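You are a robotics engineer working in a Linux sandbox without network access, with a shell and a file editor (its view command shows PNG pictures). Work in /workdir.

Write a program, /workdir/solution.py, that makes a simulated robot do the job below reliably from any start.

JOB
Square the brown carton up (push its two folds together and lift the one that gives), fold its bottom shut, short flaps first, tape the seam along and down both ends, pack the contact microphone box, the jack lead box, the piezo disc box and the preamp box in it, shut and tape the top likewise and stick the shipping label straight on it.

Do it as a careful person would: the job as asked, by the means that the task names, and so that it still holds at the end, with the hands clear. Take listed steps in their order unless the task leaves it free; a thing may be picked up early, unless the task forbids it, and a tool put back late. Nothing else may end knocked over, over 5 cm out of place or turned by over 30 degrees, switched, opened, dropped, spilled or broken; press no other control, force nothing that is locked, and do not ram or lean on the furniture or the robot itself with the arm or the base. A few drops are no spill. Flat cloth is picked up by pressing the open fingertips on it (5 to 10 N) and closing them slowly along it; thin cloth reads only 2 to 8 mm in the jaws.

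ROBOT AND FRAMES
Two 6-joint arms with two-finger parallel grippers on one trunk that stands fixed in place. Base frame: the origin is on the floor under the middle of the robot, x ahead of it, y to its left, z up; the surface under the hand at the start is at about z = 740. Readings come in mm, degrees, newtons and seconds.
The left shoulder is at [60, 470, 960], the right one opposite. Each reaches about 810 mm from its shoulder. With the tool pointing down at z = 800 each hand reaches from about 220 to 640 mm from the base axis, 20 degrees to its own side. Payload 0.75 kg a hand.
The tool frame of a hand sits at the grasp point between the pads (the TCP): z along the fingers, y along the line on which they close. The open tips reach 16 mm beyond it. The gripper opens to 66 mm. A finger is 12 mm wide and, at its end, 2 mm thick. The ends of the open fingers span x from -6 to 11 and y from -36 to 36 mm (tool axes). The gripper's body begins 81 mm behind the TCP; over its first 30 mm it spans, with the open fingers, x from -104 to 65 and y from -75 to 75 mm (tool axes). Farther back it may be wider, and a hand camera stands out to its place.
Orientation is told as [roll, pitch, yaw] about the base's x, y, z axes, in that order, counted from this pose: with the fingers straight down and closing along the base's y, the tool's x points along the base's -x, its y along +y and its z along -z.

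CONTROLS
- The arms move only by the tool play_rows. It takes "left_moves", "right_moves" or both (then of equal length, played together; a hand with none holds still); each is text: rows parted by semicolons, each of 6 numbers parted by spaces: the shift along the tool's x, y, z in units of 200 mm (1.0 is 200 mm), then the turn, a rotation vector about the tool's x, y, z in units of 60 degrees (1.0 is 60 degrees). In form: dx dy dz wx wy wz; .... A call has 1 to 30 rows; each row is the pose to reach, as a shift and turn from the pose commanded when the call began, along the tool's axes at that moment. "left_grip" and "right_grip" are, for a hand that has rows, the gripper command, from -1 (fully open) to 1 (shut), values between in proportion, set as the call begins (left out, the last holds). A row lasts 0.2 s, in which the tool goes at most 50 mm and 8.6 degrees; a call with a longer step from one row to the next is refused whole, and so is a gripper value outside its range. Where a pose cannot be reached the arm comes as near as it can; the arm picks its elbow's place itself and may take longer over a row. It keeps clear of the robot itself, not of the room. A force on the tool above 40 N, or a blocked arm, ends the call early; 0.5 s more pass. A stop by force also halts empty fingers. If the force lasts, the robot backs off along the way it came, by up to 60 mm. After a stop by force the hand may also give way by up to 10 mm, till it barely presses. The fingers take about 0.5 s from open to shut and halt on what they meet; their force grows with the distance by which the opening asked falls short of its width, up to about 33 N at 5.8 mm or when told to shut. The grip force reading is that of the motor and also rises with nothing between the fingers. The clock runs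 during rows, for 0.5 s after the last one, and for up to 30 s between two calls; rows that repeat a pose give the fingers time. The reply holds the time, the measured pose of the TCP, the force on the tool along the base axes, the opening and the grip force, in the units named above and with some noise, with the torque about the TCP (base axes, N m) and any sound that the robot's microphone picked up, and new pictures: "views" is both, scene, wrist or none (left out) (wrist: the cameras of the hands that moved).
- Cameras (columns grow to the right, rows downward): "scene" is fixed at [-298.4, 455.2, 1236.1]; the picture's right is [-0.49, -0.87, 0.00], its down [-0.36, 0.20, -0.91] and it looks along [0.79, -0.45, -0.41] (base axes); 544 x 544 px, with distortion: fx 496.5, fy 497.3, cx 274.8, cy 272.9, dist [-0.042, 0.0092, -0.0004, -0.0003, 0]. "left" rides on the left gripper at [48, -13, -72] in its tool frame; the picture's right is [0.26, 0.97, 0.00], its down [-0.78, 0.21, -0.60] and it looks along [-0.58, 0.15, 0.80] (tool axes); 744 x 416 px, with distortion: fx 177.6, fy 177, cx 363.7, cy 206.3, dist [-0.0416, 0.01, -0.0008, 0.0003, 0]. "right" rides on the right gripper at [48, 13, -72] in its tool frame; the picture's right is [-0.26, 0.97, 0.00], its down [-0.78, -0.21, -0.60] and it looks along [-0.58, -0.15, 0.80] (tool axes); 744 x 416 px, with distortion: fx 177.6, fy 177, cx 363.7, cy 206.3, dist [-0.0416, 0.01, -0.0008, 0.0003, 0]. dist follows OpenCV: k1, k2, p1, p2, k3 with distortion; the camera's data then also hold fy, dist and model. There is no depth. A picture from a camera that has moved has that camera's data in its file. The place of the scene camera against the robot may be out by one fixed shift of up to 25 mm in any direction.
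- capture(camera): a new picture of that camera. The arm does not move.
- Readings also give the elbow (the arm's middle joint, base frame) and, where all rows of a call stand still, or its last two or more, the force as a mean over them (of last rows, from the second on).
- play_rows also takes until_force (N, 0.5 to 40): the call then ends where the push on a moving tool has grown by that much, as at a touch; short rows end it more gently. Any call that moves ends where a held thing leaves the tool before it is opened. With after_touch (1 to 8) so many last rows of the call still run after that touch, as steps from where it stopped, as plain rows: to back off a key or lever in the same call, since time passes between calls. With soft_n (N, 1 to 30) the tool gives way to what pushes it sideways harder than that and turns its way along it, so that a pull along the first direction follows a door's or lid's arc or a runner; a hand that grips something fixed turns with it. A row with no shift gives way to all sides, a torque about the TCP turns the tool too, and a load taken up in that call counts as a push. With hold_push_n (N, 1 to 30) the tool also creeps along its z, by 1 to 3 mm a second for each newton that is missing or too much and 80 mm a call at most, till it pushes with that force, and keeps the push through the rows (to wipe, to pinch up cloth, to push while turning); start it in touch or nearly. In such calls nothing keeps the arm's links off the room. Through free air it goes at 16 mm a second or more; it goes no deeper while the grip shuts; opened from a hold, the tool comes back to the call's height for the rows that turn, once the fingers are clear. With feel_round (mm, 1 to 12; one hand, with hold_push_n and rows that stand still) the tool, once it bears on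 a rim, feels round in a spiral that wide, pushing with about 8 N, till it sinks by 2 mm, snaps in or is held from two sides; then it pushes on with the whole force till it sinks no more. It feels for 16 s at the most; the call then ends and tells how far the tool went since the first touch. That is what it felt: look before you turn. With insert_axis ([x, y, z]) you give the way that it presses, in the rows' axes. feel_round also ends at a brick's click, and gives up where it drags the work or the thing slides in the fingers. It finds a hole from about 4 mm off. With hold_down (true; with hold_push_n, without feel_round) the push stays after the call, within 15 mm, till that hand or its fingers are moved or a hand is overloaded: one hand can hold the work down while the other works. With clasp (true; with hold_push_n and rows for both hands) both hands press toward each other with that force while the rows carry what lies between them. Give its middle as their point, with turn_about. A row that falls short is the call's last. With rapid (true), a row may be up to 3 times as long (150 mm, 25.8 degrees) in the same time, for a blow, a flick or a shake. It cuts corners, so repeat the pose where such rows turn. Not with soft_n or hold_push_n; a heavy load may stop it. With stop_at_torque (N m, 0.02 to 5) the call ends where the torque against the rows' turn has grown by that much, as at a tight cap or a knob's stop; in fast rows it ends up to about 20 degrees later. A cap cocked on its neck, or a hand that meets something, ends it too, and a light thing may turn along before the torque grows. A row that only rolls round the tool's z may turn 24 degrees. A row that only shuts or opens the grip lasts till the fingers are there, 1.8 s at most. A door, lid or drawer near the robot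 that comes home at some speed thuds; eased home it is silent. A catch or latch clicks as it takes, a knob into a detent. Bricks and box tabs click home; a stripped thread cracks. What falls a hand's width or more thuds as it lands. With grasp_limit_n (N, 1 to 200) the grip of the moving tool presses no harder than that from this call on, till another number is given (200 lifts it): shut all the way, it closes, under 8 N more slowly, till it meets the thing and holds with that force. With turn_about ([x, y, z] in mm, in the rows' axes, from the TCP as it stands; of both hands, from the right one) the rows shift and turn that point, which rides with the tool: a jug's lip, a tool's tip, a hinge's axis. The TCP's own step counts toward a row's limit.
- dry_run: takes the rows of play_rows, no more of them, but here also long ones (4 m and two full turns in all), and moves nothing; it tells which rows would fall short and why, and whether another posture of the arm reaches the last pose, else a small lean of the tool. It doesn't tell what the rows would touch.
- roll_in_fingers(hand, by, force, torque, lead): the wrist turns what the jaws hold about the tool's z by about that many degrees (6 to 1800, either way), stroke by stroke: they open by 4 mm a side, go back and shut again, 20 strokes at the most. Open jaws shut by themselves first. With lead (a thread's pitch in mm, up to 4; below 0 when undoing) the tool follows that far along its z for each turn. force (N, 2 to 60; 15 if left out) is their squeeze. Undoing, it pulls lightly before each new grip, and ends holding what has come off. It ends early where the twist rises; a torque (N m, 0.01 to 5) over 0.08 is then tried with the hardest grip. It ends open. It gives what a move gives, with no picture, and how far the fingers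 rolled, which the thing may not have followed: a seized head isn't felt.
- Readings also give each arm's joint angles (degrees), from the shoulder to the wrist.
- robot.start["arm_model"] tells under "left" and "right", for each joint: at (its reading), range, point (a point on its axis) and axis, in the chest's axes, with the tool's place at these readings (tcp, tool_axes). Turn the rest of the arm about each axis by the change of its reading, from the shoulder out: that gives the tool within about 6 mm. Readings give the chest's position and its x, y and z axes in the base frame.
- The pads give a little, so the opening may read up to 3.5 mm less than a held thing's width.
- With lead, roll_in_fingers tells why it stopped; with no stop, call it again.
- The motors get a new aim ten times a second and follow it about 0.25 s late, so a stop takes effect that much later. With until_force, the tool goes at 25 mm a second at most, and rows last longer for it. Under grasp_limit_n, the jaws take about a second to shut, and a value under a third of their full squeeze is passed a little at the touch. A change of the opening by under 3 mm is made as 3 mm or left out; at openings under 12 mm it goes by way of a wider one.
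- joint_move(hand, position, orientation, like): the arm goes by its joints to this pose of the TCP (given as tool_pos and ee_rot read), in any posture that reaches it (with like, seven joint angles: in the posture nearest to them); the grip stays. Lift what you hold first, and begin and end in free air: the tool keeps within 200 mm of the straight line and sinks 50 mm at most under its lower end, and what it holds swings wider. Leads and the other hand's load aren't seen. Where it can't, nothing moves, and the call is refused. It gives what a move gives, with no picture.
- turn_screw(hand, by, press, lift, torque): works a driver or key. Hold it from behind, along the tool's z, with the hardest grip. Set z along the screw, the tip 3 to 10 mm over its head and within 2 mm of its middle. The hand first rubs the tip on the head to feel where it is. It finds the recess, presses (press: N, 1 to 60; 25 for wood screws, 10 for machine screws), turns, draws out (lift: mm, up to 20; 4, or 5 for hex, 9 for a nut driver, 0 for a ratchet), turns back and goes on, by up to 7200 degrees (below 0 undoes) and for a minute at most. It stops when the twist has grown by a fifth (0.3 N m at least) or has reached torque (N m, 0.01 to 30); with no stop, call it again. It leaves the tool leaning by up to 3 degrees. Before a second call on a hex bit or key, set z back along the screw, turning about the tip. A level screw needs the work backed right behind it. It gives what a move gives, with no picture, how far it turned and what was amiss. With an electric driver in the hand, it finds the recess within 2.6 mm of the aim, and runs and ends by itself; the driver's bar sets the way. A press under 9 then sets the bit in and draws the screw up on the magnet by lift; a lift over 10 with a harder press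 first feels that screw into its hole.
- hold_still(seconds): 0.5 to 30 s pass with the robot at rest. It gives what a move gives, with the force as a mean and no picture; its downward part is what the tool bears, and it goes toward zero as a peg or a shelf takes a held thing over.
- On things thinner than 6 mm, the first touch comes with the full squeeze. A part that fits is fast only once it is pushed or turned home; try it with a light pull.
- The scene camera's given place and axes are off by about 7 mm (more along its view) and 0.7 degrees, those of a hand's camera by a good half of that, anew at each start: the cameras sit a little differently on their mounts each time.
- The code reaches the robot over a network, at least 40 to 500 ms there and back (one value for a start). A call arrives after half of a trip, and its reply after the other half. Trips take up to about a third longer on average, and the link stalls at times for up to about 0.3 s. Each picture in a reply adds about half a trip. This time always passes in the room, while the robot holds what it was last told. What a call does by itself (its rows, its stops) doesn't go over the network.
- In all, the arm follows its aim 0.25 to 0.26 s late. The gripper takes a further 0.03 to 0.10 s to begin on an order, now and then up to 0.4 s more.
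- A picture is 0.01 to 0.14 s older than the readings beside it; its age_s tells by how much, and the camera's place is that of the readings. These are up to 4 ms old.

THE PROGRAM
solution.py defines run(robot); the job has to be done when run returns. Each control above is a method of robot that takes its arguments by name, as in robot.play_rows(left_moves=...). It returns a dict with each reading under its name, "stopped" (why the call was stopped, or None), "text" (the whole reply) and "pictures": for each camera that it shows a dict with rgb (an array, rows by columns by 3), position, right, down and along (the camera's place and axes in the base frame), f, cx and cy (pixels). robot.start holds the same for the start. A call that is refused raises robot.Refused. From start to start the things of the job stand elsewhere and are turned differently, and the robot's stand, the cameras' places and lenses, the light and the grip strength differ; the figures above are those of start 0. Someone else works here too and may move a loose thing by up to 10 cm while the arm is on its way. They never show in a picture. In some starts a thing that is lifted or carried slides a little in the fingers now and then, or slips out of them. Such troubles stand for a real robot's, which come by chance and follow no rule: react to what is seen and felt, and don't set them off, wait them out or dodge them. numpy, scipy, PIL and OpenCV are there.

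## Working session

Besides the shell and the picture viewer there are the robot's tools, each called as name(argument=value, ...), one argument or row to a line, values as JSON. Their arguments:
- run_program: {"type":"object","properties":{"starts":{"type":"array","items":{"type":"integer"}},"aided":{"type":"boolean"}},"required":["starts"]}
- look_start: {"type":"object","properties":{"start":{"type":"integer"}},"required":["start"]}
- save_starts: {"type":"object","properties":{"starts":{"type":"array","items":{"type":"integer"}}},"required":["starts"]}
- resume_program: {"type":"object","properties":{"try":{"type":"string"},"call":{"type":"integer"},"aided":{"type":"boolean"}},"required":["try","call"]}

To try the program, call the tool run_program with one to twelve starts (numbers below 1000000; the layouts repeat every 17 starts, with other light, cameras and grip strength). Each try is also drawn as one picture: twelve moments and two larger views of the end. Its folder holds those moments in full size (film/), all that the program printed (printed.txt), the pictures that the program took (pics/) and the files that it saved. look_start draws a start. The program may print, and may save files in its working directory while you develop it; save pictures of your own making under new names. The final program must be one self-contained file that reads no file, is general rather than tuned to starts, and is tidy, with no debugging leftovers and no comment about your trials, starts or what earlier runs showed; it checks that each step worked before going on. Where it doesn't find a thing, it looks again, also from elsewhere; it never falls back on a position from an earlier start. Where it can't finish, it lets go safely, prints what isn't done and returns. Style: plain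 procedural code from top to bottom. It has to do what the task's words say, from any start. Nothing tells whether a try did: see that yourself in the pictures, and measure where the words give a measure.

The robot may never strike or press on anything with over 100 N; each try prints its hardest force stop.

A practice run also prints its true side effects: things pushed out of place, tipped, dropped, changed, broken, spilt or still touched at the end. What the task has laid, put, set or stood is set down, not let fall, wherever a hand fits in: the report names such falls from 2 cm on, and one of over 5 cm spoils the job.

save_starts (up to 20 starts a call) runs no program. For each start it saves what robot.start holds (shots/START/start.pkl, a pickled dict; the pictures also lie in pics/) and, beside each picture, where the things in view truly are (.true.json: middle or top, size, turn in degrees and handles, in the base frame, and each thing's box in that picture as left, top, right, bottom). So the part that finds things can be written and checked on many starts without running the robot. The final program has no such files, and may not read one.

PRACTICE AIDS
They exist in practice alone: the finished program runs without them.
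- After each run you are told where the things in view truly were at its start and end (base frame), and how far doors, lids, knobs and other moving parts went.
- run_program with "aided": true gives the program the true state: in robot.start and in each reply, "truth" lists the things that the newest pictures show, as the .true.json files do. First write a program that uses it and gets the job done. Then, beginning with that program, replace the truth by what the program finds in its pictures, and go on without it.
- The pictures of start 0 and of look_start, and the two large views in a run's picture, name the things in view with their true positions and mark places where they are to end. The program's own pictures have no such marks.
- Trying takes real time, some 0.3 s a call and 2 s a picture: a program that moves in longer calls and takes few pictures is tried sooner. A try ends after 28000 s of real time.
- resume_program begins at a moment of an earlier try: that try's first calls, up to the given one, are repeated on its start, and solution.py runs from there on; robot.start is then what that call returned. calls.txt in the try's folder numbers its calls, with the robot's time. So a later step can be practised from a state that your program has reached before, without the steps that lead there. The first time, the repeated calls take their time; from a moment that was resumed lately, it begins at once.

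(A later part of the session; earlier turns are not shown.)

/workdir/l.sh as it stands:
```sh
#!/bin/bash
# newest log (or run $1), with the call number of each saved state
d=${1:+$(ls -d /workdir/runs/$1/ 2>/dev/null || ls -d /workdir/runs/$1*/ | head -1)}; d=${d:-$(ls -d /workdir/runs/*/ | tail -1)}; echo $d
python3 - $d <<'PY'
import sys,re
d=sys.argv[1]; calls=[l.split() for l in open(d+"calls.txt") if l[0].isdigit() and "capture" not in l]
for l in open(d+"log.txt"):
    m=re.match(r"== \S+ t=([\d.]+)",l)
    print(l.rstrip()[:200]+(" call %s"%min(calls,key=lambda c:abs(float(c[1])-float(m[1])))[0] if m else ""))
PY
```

```bash
cd /workdir && ./l.sh 078 | grep -v late | awk '/^== gun\+ /{f=1} /^== gun\+\+ /{f=0} f' | cut -c1-130 | awk 'NR<8 || NR>12' | head -24
```

```text
== gun+ t=529.8 call 300
  see#44 gun 0.67 [5,-0,5] phi 0 tilt 102 || err [-4, -7, -2] yaw 66 tilt 103
grasp [ 8.7  0.4 -2.8] [129.6  33.  139.3]
  see#46 carton 0.67 [396,-26,865] phi 145 th 93 88/92/94/92 || [399,-18,864] yaw -35 tilt 90 th 92 b 90/90/90/? t 9/-1/?/1
  FAILED the right arm cannot reach [ 638. -187.  987.]
== taped+ t=553.0 call 311
gun down t=580.3 | r [439,-341,760] off [3,-1,2] F [-4,-1,3] w 21.9
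== shut++ t=651.3 call 355
  see#57 gun 0.62* [442,-341,769] phi 9
  see#59 gun 0.69* [443,-341,769] phi 9 tilt 0 || err [-3, -5, 0] yaw 0 tilt 0
gun t=669.5 | r [442,-340,768] off [0,1,0] F [-2,-2,4] w 21.7
```

```bash
cd /workdir && ./l.sh 078 | grep -E "gun|grasp" | cut -c1-130 | head -24
```

```text
  see#14 gun 0.58* [433,-340,769] phi 10
  see#16 gun 0.67* [434,-340,769] phi 10 tilt 0 || err [-3, -4, 0] yaw 0 tilt 0
gun t=332.8 | r [434,-340,768] off [1,0,1] F [-2,0,2] w 21.7
== gun t=336.0 call 161
  see#18 gun 0.70 [-1,-1,-1] phi 0 tilt 87 || err [-4, -8, -2] yaw 30 tilt 88
grasp [-0.1  0.6 -1.5] [155.3  32.3 101.9]
gun down t=434.2 | r [433,-340,768] off [-1,0,2] F [-7,-2,10] w 21.7
  see#38 gun 0.50* [440,-340,769] phi 10
  see#40 gun 0.65* [439,-340,769] phi 9
  see#42 gun 0.61* [440,-340,769] phi 10 tilt 0 || err [-3, -4, 0] yaw -0 tilt 0
gun t=526.7 | r [440,-340,763] off [0,0,-4] F [-3,-2,4] w 21.9
== gun+ t=529.8 call 300
  see#44 gun 0.67 [5,-0,5] phi 0 tilt 102 || err [-4, -7, -2] yaw 66 tilt 103
grasp [ 8.7  0.4 -2.8] [129.6  33.  139.3]
gun down t=580.3 | r [439,-341,760] off [3,-1,2] F [-4,-1,3] w 21.9
  see#57 gun 0.62* [442,-341,769] phi 9
  see#59 gun 0.69* [443,-341,769] phi 9 tilt 0 || err [-3, -5, 0] yaw 0 tilt 0
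gun t=669.5 | r [442,-340,768] off [0,1,0] F [-2,-2,4] w 21.7
== gun++ t=672.5 call 367
  see#61 gun 0.67 [3,-0,1] phi 0 tilt 104 || err [-3, -8, -2] yaw 74 tilt 105
grasp [ 4.5  0.3 -0.8] [117.7  33.2 147.5]
gun down t=714.6 | r [444,-341,769] off [4,0,5] F [-5,-2,9] w 21.7
  see#74 gun 0.63* [451,-341,770] phi 8
  see#76 gun 0.70* [452,-341,769] phi 8 tilt 0 || err [-4, -5, 0] yaw 0 tilt 0
```

```bash
cd /workdir && ls && wc -l src/*.py && cat mk.sh r.sh && cat src/1base.py src/2arm.py
```

```text
__pycache__
dev
l.sh
mk.sh
old
pics
r.sh
runs
shots
solution.py
src
src_bak_ctx7
st.sh
start0
v
  126 src/1base.py
  248 src/2arm.py
   98 src/3shapes.py
  152 src/4route.py
  224 src/5see.py
  170 src/6find.py
  260 src/7carton.py
  145 src/8tape.py
  172 src/90pack.py
   90 src/91label.py
  188 src/92run.py
  203 src/dbg.py
 2076 total
#!/bin/bash
# dev build: ./mk.sh [extra dev files]; the numbered src files, dbg.py, then the extras
cd /workdir/src && cat [1-9]*.py dbg.py $(for f in "$@"; do echo ../dev/$f; done) > ../solution.py && python3 -m py_compile ../solution.py
#!/bin/bash
# ./r.sh 'python statements' -> builds a solution that loads whichever saved state fits the resumed moment (its name is in `tag`)
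cd /workdir; python3 -c 'import sys; print("JOBTEXT = %r" % sys.argv[1])' "$1" > dev/fr.py; ./mk.sh fr.py fb.py
"""Square up, tape, pack, shut and label the brown carton with two arms.

Lengths are in mm, angles in degrees and forces in N, in the robot's base frame. A pose is (position, axes).
"""
import re

import cv2
import numpy as np
from scipy.spatial import ConvexHull
from scipy.spatial.transform import Rotation, Slerp

HANDS = ("left", "right")
SIDE = {"left": 1.0, "right": -1.0}
TABLE = 740.0
S = {}
WORLD = {}


class Failed(Exception):
    """A step did not work."""


class Dropped(Failed):
    """A thing has slipped out of the hand."""


# ---------------------------------------------------------------- geometry

def V(*a):
    return np.array(a, float)


EX, EY, EZ = np.eye(3)
ZERO = np.zeros(3)


def sind(a):
    return np.sin(np.radians(a))


def cosd(a):
    return np.cos(np.radians(a))


def norm(v):
    return float(np.linalg.norm(v))


def unit(v):
    return v / norm(v)


def wrap(a, period=360):
    return (a + period / 2) % period - period / 2


def heading(a):
    return V(cosd(a), sind(a), 0)


def bearing(v):
    return np.degrees(np.arctan2(v[1], v[0]))


def level(p, z=0.0):
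    return V(p[0], p[1], z)


def spin(vector):
    return Rotation.from_rotvec(vector, degrees=True).as_matrix()


def about_z(a):
    c, s = cosd(a), sind(a)
    return np.array([[c, -s, 0], [s, c, 0], [0, 0, 1]])


def about_y(a):
    c, s = cosd(a), sind(a)
    return np.array([[c, 0, s], [0, 1, 0], [-s, 0, c]])


def frame(z, x_hint):
    z = unit(z)
    x = unit(x_hint - z * (x_hint @ z))
    return np.column_stack([x, np.cross(z, x), z])


def angle_between(A, B):
    return np.degrees(np.arccos(np.clip((np.trace(A.T @ B) - 1) / 2, -1, 1)))


def shifted(pose, by):
    return pose[0] + by, pose[1]


def tip(p, R):
    """The tool pose that puts the fingertips at p."""
    return p - 16 * R[:, 2], R


def between(keys, n):
    """n even steps from each row of keys to the next."""
    keys = np.array(keys, float)
    return [a + (b - a) * t for a, b in zip(keys, keys[1:]) for t in np.arange(1, n + 1) / n]


def steps(a, b, mm, deg):
    return max(1, int(np.ceil(max(norm(b[0] - a[0]) / mm, angle_between(a[1], b[1]) / deg))))


def line(a, b, shares):
    turns = Slerp([0, 1], Rotation.from_matrix([a[1], b[1]]))(shares).as_matrix()
    return [(a[0] + (b[0] - a[0]) * t, R) for t, R in zip(shares, turns)]


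def evenly(n):
    return np.arange(1, n + 1) / n


def eased(n):
    """Shares of a way of n steps, with a gentle start and end."""
    speeds = np.r_[0.4, np.ones(max(n - 1, 1)), 0.5, 0.2]
    return np.minimum(np.cumsum(speeds) / speeds.sum(), 1)


# ---------------------------------------------------------------- the arms

UPPER, FORE, HAND, BEND = 305.9, 300.0, 199.8, 11.31
LIMITS = np.array([[-170, 170], [-100, 68], [18, 174], [-170, 170], [-101, 122], [-169, 169]])
FRICTION = V(0.15, 0.34, 0.35, 0.17, 0.08, 0.18)
FRICTION_PER_NM = V(0, 0.06, 0, 0, 0.65, 0)
SAG_PER_NM = V(0, 0.168, 0.11, 0.62, 0.3, 0)
STIFFNESS = V(1.25, 4.0, 3.4, 1.3, 1.0, 0.3)
DOWNWARD = np.diag([-1.0, 1.0, -1.0])


def shoulder(h):
    return V(60, 470 * SIDE[h], 960)


def chain(h, q):
    """Elbow, wrist, TCP and tool axes for six joint angles."""
    s = -SIDE[h]
    A = about_z(s * q[0])
    elbow = shoulder(h) + UPPER * A @ V(sind(q[1] + BEND), 0, cosd(q[1] + BEND))
    B = A @ about_y(q[1] + q[2])
    wrist = elbow + FORE * B[:, 2]
    R = B @ about_z(s * q[3]) @ about_y(q[4]) @ about_z(s * q[5])
    return elbow, wrist, wrist + HAND * R[:, 2], R


def fk(h, q):
    return chain(h, q)[2:]


def allowed(h, q):
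    motors = q - S["offset"][h]
    return bool(np.all(motors > LIMITS[:, 0]) and np.all(motors < LIMITS[:, 1]))


def branches(h, pose):
    """The joint angles for a pose with the wrist bent either way; none if it is out of reach."""
    p, R = pose
    w, s = p - HAND * R[:, 2] - shoulder(h), -SIDE[h]
    c = (w @ w - UPPER ** 2 - FORE ** 2) / (2 * UPPER * FORE)
    if abs(c) > 1:
        return []
    e = np.degrees(np.arccos(c))
    a = bearing((w[2], norm(w[:2]))) - bearing((UPPER + FORE * c, FORE * sind(e)))
    M = (about_z(bearing(w)) @ about_y(a + e)).T @ R
    q = V(s * bearing(w), a - BEND, e + BEND, s * bearing(M[:, 2]),
          np.degrees(np.arccos(np.clip(M[2, 2], -1, 1))), s * bearing((-M[2, 0], M[2, 1])))
    return [q, wrap(q * V(1, 1, 1, 1, -1, 1) + V(0, 0, 0, 180, 0, 180))]


def ik(h, pose, near):
    """The allowed joint angles for a pose that lie next to `near`, or None."""
    q = min((near + wrap(b - near) for b in branches(h, pose)), key=lambda b: np.abs(b - near).sum(), default=None)
    return q if q is not None and allowed(h, q) else None


def follow(h, path, q):
    """Joint angles along a path of poses, from q on; None if the arm cannot follow it."""
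    plan = []
    for pose in path:
        q = ik(h, pose, q)
        if q is None:
            return None
        plan.append(q)
    return plan


def trace(h, poses):
    """Joint angles along straight moves through the poses, in the handiest posture that serves them all, or None."""
    path = poses[:1] + [pose for a, b in zip(poses, poses[1:]) for pose in line(a, b, evenly(steps(a, b, 25, 8)))]
    plans = filter(None, [follow(h, path, q) for q in branches(h, poses[0])])
    return min(plans, key=lambda plan: np.abs(plan[0] - S["q"][h]).sum() + 2 * abs(plan[0][3]), default=None)


def posture(h, poses):
    return (trace(h, poses) or [None])[0]


def lead(h, q):
    """By how much the command has to run ahead of the soft joints, for friction, weight, load and push."""
    def work(angles):
        elbow, wrist, p, R = chain(h, angles)
        weight = 9.1 * elbow[2] + 11 * wrist[2] + 7.4 * R[2] @ V(-12, 0, 85)
        load, middle = S["load"][h]
        return V(weight, load * (p + R @ middle)[2] + S["push"][h] @ (p + R @ S["contact"][h]))

    own, outer = (np.array([work(q + d) for d in np.eye(6) * 0.01]) - work(q)).T / 1000 / np.radians(0.01)
    friction = FRICTION + FRICTION_PER_NM * np.abs(own)
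    return friction * S["way"][h] + SAG_PER_NM * own + outer / STIFFNESS + S["trim"][h]


def motors(h):
    return np.array(S["last"][h + "_joint angles"], float)[[0, 1, 3, 4, 5, 6]]


def reading(h):
    turns = Rotation.from_euler("xyz", S["last"][h + "_ee_rot"], degrees=True)
    return np.array(S["last"][h + "_tool_pos"], float), turns.as_matrix() @ DOWNWARD


def where(h):
    """The tool's pose, corrected by the calibrated joint offsets."""
    return fk(h, motors(h) + S["offset"][h])


def aim(h):
    return fk(h, S["q"][h])


def opening(h):
    return S["last"][h + "_grip_width"]


def resync(h):
    """Take the measured pose as the commanded one, as the robot does after a stop."""
    S["command"][h], S["q"][h] = reading(h), motors(h) + S["offset"][h]
    S["way"][h], S["trim"][h], S["push"][h] = np.zeros(6), np.zeros(6), ZERO
    S["anchored"][h] = False


def anchor(h):
    """In free air: command the pose outright, so that the relative rows start from a known one."""
    resync(h)
    try:
        S["last"] = S["robot"].joint_move(hand=h, position=list(S["last"][h + "_tool_pos"]),
                                          orientation=list(S["last"][h + "_ee_rot"]),
                                          like=list(S["last"][h + "_joint angles"]))
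        S["anchored"][h] = True
    except S["robot"].Refused:
        pass


def begin(robot):
    S.clear()
    WORLD.clear()
    S.update(robot=robot, last=robot.start, heard="", command={}, q={}, way={}, trim={}, push={}, anchored={},
             seat={}, cast={}, props=[], contact={}, load={}, held={}, grasp={},
             offset={h: np.zeros(6) for h in HANDS}, mount={c: np.zeros(6) for c in HANDS + ("scene",)})
    for h in HANDS:
        empty(h)
        resync(h)


def drive(plans, grips=None, push=None, pace=48, **options):
    """Play plans of joint angles (equal in length), with friction, load and the pushes wanted at each step fed forward.

    A stretched arm goes slowly, since its friction then reads as a great force. Tells whether the plans ran to their end.
    """
    poses, parts = {h: [S["command"][h]] for h in plans}, 1
    for h, plan in plans.items():
        angles = np.array([S["q"][h], *plan])
        for q, forces in zip(plan, push or [S["push"]] * len(plan)):
            S["way"][h] = np.clip(S["way"][h] + (q - S["q"][h]) / 0.15, -1, 1)
            S["q"][h], S["push"][h] = q, forces[h]
            poses[h].append(fk(h, q - S["offset"][h] + lead(h, q)))
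        slow = np.abs(np.diff(angles[:, 1:3], axis=0)).max(axis=1) / np.interp(angles[1:, 2], (52, 100), (1, 8.1))
        parts = np.maximum(parts, np.maximum(np.ceil(slow), [steps(a, b, pace, 8.3) for a, b in zip(poses[h], poses[h][1:])])).astype(int)
    rows = {h: [row for a, b, n in zip(path, path[1:], parts) for row in line(a, b, evenly(n))]
            for h, path in poses.items()}
    options.update({h + "_grip": float(np.clip(1 - width / 33, -1, 1)) for h, width in (grips or {}).items()})
    return send(rows, options)


def send(rows, options):
    """Send the commanded poses in calls of up to 30 rows, and go on where a flap's sliding off a pad has ended a call."""
    count = len(next(iter(rows.values())))
    for part in np.array_split(np.arange(count), np.ceil(count / 30)):
        for h in rows:
            p0, R0 = S["command"][h]
            moves = [np.r_[R0.T @ (p - p0) / 200, Rotation.from_matrix(R0.T @ R).as_rotvec(degrees=True) / 60]
                     for p, R in rows[h][part[0]:part[-1] + 1]]
            options[h + "_moves"] = ";".join(" ".join("%.5f" % v for v in move) for move in moves)
            S["command"][h] = rows[h][part[-1]]
        reply = S["last"] = S["robot"].play_rows(**options)
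        S["heard"] += " ".join(text for text in reply["text"].splitlines() if text.startswith("heard"))
        after_call(rows)  #dbg
        slid = re.search(r"row (\d+) \((\w+) hand\): the held thing left", reply["text"])
        if slid and not len(S["held"][slid[2]]):
            at = part[int(slid[1]) - 1]
            S["command"].update({h: reading(h) for h in rows})
            n = max(steps(reading(h), rows[h][at], 15, 4) for h in rows)
            return send({h: line(reading(h), rows[h][at], evenly(n)) + rows[h][at + 1:] for h in rows}, options)
        if slid or reply["stopped"] or "measured one" in reply["text"]:
            for h in rows:
                resync(h)
            if slid:
                raise Dropped("the %s hand has lost what it held" % slid[2])
            return False
    return True


def play(paths, grips=None, **options):
    """Run paths of tool poses, equal in length."""
    plans = {h: follow(h, path, S["q"][h]) for h, path in paths.items()}
    for h, plan in plans.items():
        if plan is None:
            raise Failed("the %s arm cannot reach %s" % (h, np.round(paths[h][-1][0])))
    return drive(plans, grips, pace=30, **options)


def go(goals, mm=20, grips=None, **options):
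    """Straight moves of one or both hands, by about so many mm a row."""
    shares = eased(max(steps(aim(h), goal, mm, 6) for h, goal in goals.items()))
    return play({h: line(aim(h), goal, shares) for h, goal in goals.items()}, grips, **options)


def stay(hands, rows=3, grips=None, **options):
    return drive({h: [S["q"][h]] * rows for h in hands}, grips, **options)


def grip(hands, width, rows=3, **options):
    return stay(hands, rows, {h: width for h in hands}, **options)


def settle(hands, within=1.5):
    """In free air: trim the commands till the tools stand where they were aimed."""
    for _ in range(3):
        off = [h for h in hands if norm(where(h)[0] - aim(h)[0]) > within]
        if not off:
            break
        for h in off:
            error = np.clip(S["q"][h] - S["offset"][h] - motors(h), -2, 2)
            S["trim"][h] = S["trim"][h] + 0.8 * error
            S["way"][h] = np.where(error * S["way"][h] < -0.15, 0, S["way"][h])
        stay(off, 2)


def correct(h, normal):
    """In contact: trim the command by the error that is left, but for its part along the normal."""
    p, R = aim(h)
    q = ik(h, (p - normal * (normal @ lag(h)), R), S["q"][h])
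    if q is not None:
        S["trim"][h] = S["trim"][h] + 0.7 * np.clip(q - S["offset"][h] - motors(h), -3, 3)


def touch_point(h):
    """Where the fingertips are, or the working end of what they hold."""
    p, R = where(h)
    return p + R @ S["contact"][h]



def lag(h):
    """The way from there to where they were aimed."""
    p, R = aim(h)
    return p + R @ S["contact"][h] - touch_point(h)
```

```bash
cd /workdir && cat src/3shapes.py src/4route.py
```

```text
# ---------------------------------------------------------------- shapes of things

def solid(corners):
    """A convex body: its faces' planes, which of them are broad enough to show, and points along its edges."""
    corners = np.array(corners, float)
    hull, marks = ConvexHull(corners), []
    faces, numbers = np.unique(hull.equations.round(5), axis=0, return_inverse=True)
    for a, triangle, neighbours in zip(numbers.ravel(), hull.simplices, hull.neighbors):
        for k, b in enumerate(numbers.ravel()[neighbours]):
            start, end = corners[np.delete(triangle, k)]
            if a < b and norm(end - start) > 5:
                shares = np.linspace(0, 1, 2 * int(norm(end - start) // 9 + 1) + 1)[1::2]
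                marks += [(start + t * (end - start), unit(end - start), (a, b)) for t in shares]
    points, ways, pairs = map(np.array, zip(*marks))
    depths = np.ptp(corners @ faces[:, :3].T, axis=0)
    return dict(normals=faces[:, :3], reach=-faces[:, 3], broad=(depths < 4) | (depths.min() > 4),
                points=points, ways=ways, faces=pairs)


def block(x, y, z):
    return solid([(a * x, b * y, c * z) for a in (-0.5, 0.5) for b in (-0.5, 0.5) for c in (-0.5, 0.5)])


def drum(radius, height):
    return solid([radius * heading(a) + b * height * EZ for a in range(0, 360, 15) for b in (-0.5, 0.5)])


LONG, SHORT, DEEP, FLAP, CARD = 210.0, 150.0, 96.0, 76.0, 3.5
WALLS = (block(LONG, CARD, DEEP), block(SHORT, CARD, DEEP - 8))
FLAPS = (block(LONG - 4, CARD, FLAP), block(SHORT - 4, CARD, FLAP))
BOXES = {"contact microphone box": (78, 52, 36), "jack lead box": (84, 50, 32),
         "piezo disc box": (62, 48, 28), "preamp box": (66, 46, 34)}
BOX_SHAPES = {name: block(*size) for name, size in BOXES.items()}
ROLL, HANDLE, ROLLER = drum(54.5, 48), block(128, 22, 30), V(186.5, -33, 0)
LABEL = block(114, 76, 0.2)
LEAFLET = solid([(x, y, z) for x, z in ((235, 0), (400, 270), (560, 270), (560, 0)) for y in (-250, 230)])
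FINGER = [solid([(x, y, z) for xs, ys, z in ends for x in xs for y in ys]) for ends in (
    (((-2, 9), (0, 2), 16), ((-20, 20), (3, 22), -35)), (((-20, 26), (3, 26), -40), ((-24, 34), (4, 28), -66)))]


def finger_parts(pose, width):
    p, R = pose
    return [(shape, p + s * width / 2 * R[:, 1], R * V(1, s, 1)) for s in (-1, 1) for shape in FINGER]


def flaps(end, *angles):
    return {"%s%d" % (end, i): angle for i, angle in enumerate(angles)}


def carton_parts(c):
    """The carton's panels. Its sides count back, left, front, right; flaps are shut at 90 and open at 0."""
    R = about_z(c["phi"]) @ spin(EX * (c["tilt"] - 90))
    z = c["z"] if c["tilt"] else TABLE + CARD + SHORT / 2 * sind(c["theta"])
    middle, a, b = V(c["x"], c["y"], z), LONG / 2 * EX, SHORT / 2 * heading(c["theta"])
    parts = []
    for i, (to_wall, along) in enumerate(((-b, a), (a, b), (b, -a), (-a, -b))):
        along = unit(along)
        out = np.cross(along, EZ)
        wall = to_wall + CARD / 2 * out
        parts.append((WALLS[i % 2], middle + R @ wall, R @ np.column_stack([along, -out, EZ])))
        for up, angle in ((EZ, c["upper%d" % i]), (-EZ, c["lower%d" % i])):
            way = up * cosd(angle) - out * sind(angle)
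            hinge = wall + up * (DEEP / 2 - 4 * (i % 2))
            parts.append((FLAPS[i % 2], middle + R @ (hinge + FLAP / 2 * way),
                          R @ np.column_stack([along, np.cross(way, along), way])))
    return parts


def pose_of(thing):
    p, R = thing.get("base", (ZERO, np.eye(3)))
    return p + R @ V(thing["x"], thing["y"], thing["z"]), R @ about_z(thing["phi"]) @ spin(V(thing["roll"], thing["pitch"], 0))


def parts_of(name, thing):
    """The solids that make up a thing, each as (shape, position, axes)."""
    if name == "carton":
        return carton_parts(thing)
    p, R = pose_of(thing)
    if name == "gun":
        return [(ROLL, p + R @ V(81, 27, 0), R), (HANDLE, p + R @ V(-44, 0, 0), R)]
    return [(LABEL if name == "label" else BOX_SHAPES[name], p, R)]


def planes(parts):
    """The faces of all the parts as normals and offsets, and where each part's faces begin."""
    normals = [shape["normals"] @ R.T for shape, p, R in parts]
    offsets = [shape["reach"] + n @ p for (shape, p, R), n in zip(parts, normals)]
    return np.vstack(normals), np.concatenate(offsets), np.cumsum([0] + [len(n) for n in normals[:-1]])


def edge_points(parts):
    return np.vstack([p + shape["points"] @ R.T for shape, p, R in parts])


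def distance_between(ours, theirs):
    return min(gaps(np.c_[edge_points(a), edge_points(a)[:, 0] * 0], planes(b)).min() for a, b in ((ours, theirs), (theirs, ours)))


# ---------------------------------------------------------------- moves through free air

FINGER_BALLS = V((3, 2, 12, 6), (2, 6, -2, 9), (0, 11, -20, 14), (-6, 15, -48, 16), (18, 15, -52, 16), (2, 14, -70, 18))
HAND_BALLS = V(*[(0, y, -96, 26) for y in (-56, -28, 0, 28, 56)], (-83, 0, -104, 32), (-45, 0, -110, 20),
               (30, 0, -100, 20), (0, 0, -135, 38), (0, 0, -170, 36), (0, 0, -200, 40))
FIXTURES = [(block(3000, 3000, 100), V(0, 0, TABLE - 50), np.eye(3)), (block(550, 1400, 200), V(-100, 0, 738), np.eye(3)),
            (drum(85, 250), V(60, 470, 920), np.eye(3)), (drum(85, 250), V(60, -470, 920), np.eye(3))]
CLEARANCE = 18


def camera_place(h):
    return V(48, -13 * SIDE[h], -72)


def balls(h, q, width=None):
    """Balls (x, y, z, radius) that cover a hand, what it holds and its arm."""
    elbow, wrist, p, R = chain(h, q)
    finger = FINGER_BALLS + V(0, (opening(h) if width is None else width) / 2, 0, 0)
    hand = np.vstack([finger, finger * V(1, -1, 1, 1), HAND_BALLS, np.r_[camera_place(h), 22], S["held"][h]])
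    arm = between([wrist, elbow, shoulder(h)], 6)[:8]
    return np.vstack([np.c_[p + hand[:, :3] @ R.T, hand[:, 3]], np.c_[arm, np.full(len(arm), 42)]])


def obstacles(props=True):
    parts = FIXTURES + S["props"] * props
    return planes(parts + [part for name in WORLD for part in parts_of(name, WORLD[name])])


def gaps(ours, solids):
    """The distance from a set of balls to each of the solids."""
    normals, offsets, firsts = solids
    return (np.maximum.reduceat(ours[:, :3] @ normals.T - offsets, firsts, axis=1) - ours[:, 3:]).min(axis=0)


def apart(ours, theirs):
    return (np.linalg.norm(ours[:, None, :3] - theirs[:, :3], axis=2) - ours[:, 3:] - theirs[:, 3]).min()


def other(h):
    return HANDS[h == "left"]


def joint_steps(h, a, b):
    poses = [fk(h, a + (b - a) * t) for t in np.linspace(0, 1, 9)]
    pace = 0.7 if len(S["held"][h]) else 1
    return int(max(np.abs(b - a).max() / 8, *(steps(u, v, 36 / 8, 7 / 8) for u, v in zip(poses, poses[1:]))) / pace) + 1


def route(h, goal, width, beside):
    """Joint angles along a free way to the goal, while the other arm stands at `beside`; None if there is none."""
    solids, theirs, start = obstacles(), balls(other(h), beside), S["q"][h]

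    def room(q):
        ours = balls(h, q, width)
        return np.r_[gaps(ours, solids), apart(ours, theirs) - 10]

    if room(goal)[-1] < 0:
        return None
    need = np.minimum(np.minimum(room(start), room(goal)), CLEARANCE) - 2
    chance = np.random.default_rng(0)
    for attempt in range(400):
        stops = [start, goal]
        if attempt:
            size = 30 + min(attempt, 200)
            stops[1:1] = [ik(h, shifted(fk(h, q), size * (0.6 * chance.normal(size=3) + V(-0.2, 0.3 * SIDE[h], 1))), q) for q in stops]
            if any(q is None or q[2] < min(start[2], goal[2], 45) for q in stops):
                continue
            stops[1:3] = [q + chance.normal(size=6) * attempt / 12 for q in stops[1:3]]
        plan = [a + (b - a) * t for a, b in zip(stops, stops[1:]) for t in eased(joint_steps(h, a, b))]
        if all(allowed(h, q) and np.all(room(q) >= need) for q in plan):
            return plan
    return None


def schedule(goals, widths):
    """Plans that bring the arms to their goals, together or else one after the other; None if there are none."""
    if len(goals) == 2:
        plans = {h: route(h, goals[h], widths[h], goals[other(h)]) for h in HANDS}
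        if all(plans.values()):
            n = max(map(len, plans.values()))
            plans = {h: [S["q"][h]] + plan + plan[-1:] * (n - len(plan)) for h, plan in plans.items()}
            room = [apart(*(balls(h, plans[h][i], widths[h]) for h in HANDS)) for i in range(n + 1)]
            if min(room) >= min(room[0], room[-1], 2 * CLEARANCE) - 2:
                return [{h: plan[1:] for h, plan in plans.items()}]
    for order in (list(goals), list(goals)[::-1]):
        besides = (S["q"][other(order[0])], goals[order[0]])
        turns = [{h: route(h, goals[h], widths[h], beside)} for h, beside in zip(order, besides)]
        if all(plan for plans in turns for plan in plans.values()):
            return turns
    return None


def swing(goals, grips=None):
    """Take one or both arms through free air to the given joint angles."""
    grips = grips or {}
    if any(q is None for q in goals.values()):
        raise Failed("an arm has no posture for the next step")
    widths = {h: max(opening(h), grips.get(h, 0)) for h in HANDS}
    for attempt in range(3):
        for h in goals:
            if not S["anchored"][h]:
                anchor(h)
            S["trim"][h], S["push"][h] = np.zeros(6), ZERO
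        turns = schedule(goals, widths)
        for h in HANDS:
            if turns is None and len(goals) == 2:
                for plans in schedule({h: parked(h)}, widths) or []:
                    drive(plans)
                turns = schedule(goals, widths)
        if turns is None:
            raise Failed("there is no free way for the arms")
        if all(drive(plans, {h: grips[h] for h in plans if h in grips}) for plans in turns):
            return
    raise Failed("an arm is stopped on its way")


def reach(paths, grips=None):
    """Swing to the first pose of each path, in a posture that serves the whole path."""
    swing({h: posture(h, path) for h, path in paths.items()}, grips)


def viewpoint(h, beside, target, distance, azimuth=0, elevation=70, roll=0):
    """Joint angles for a look at the target, from as near the wanted direction as the arm can get.

    The azimuth counts from the arm's shoulder toward the far side of the table. The other arm stands at `beside`.
    """
    home, solids, theirs = bearing(shoulder(h) - target), obstacles(), balls(other(h), beside, 66)
    for lower, share, more in ((a, b, c) for b in (1, 0.5, 0) for c in (0, 50, 100) for a in range(0, 36, 5)):
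        up = elevation - lower
        away = heading(home - SIDE[h] * azimuth * share) * cosd(up) + EZ * sind(up)
        R = frame(-away, heading(home) - 0.5 * EZ) @ about_z(roll * SIDE[h] * share) @ frame(V(-0.22, 0.06 * SIDE[h], 1), EX).T
        q = posture(h, [(target + (distance + more) * away - R @ camera_place(h), R)])
        if q is not None and q[2] > 35:
            ours = balls(h, q, 66)
            if gaps(ours, solids).min() > CLEARANCE and apart(ours, theirs) > 50:
                return q
    return None


def turn_to(views):
    """Bring the hands' cameras to their views, each given by the arguments of viewpoint."""
    goals = {}
    for h, view in views.items():
        q = viewpoint(h, goals.get(other(h), parked(other(h)) if other(h) in views else S["q"][other(h)]), *view)
        goals[h] = parked(h) if q is None else q
    swing(goals)


def parked(h):
    return branches(h, (V(340, 330 * SIDE[h], 1000), frame(-EZ, -EX)))[0]
```

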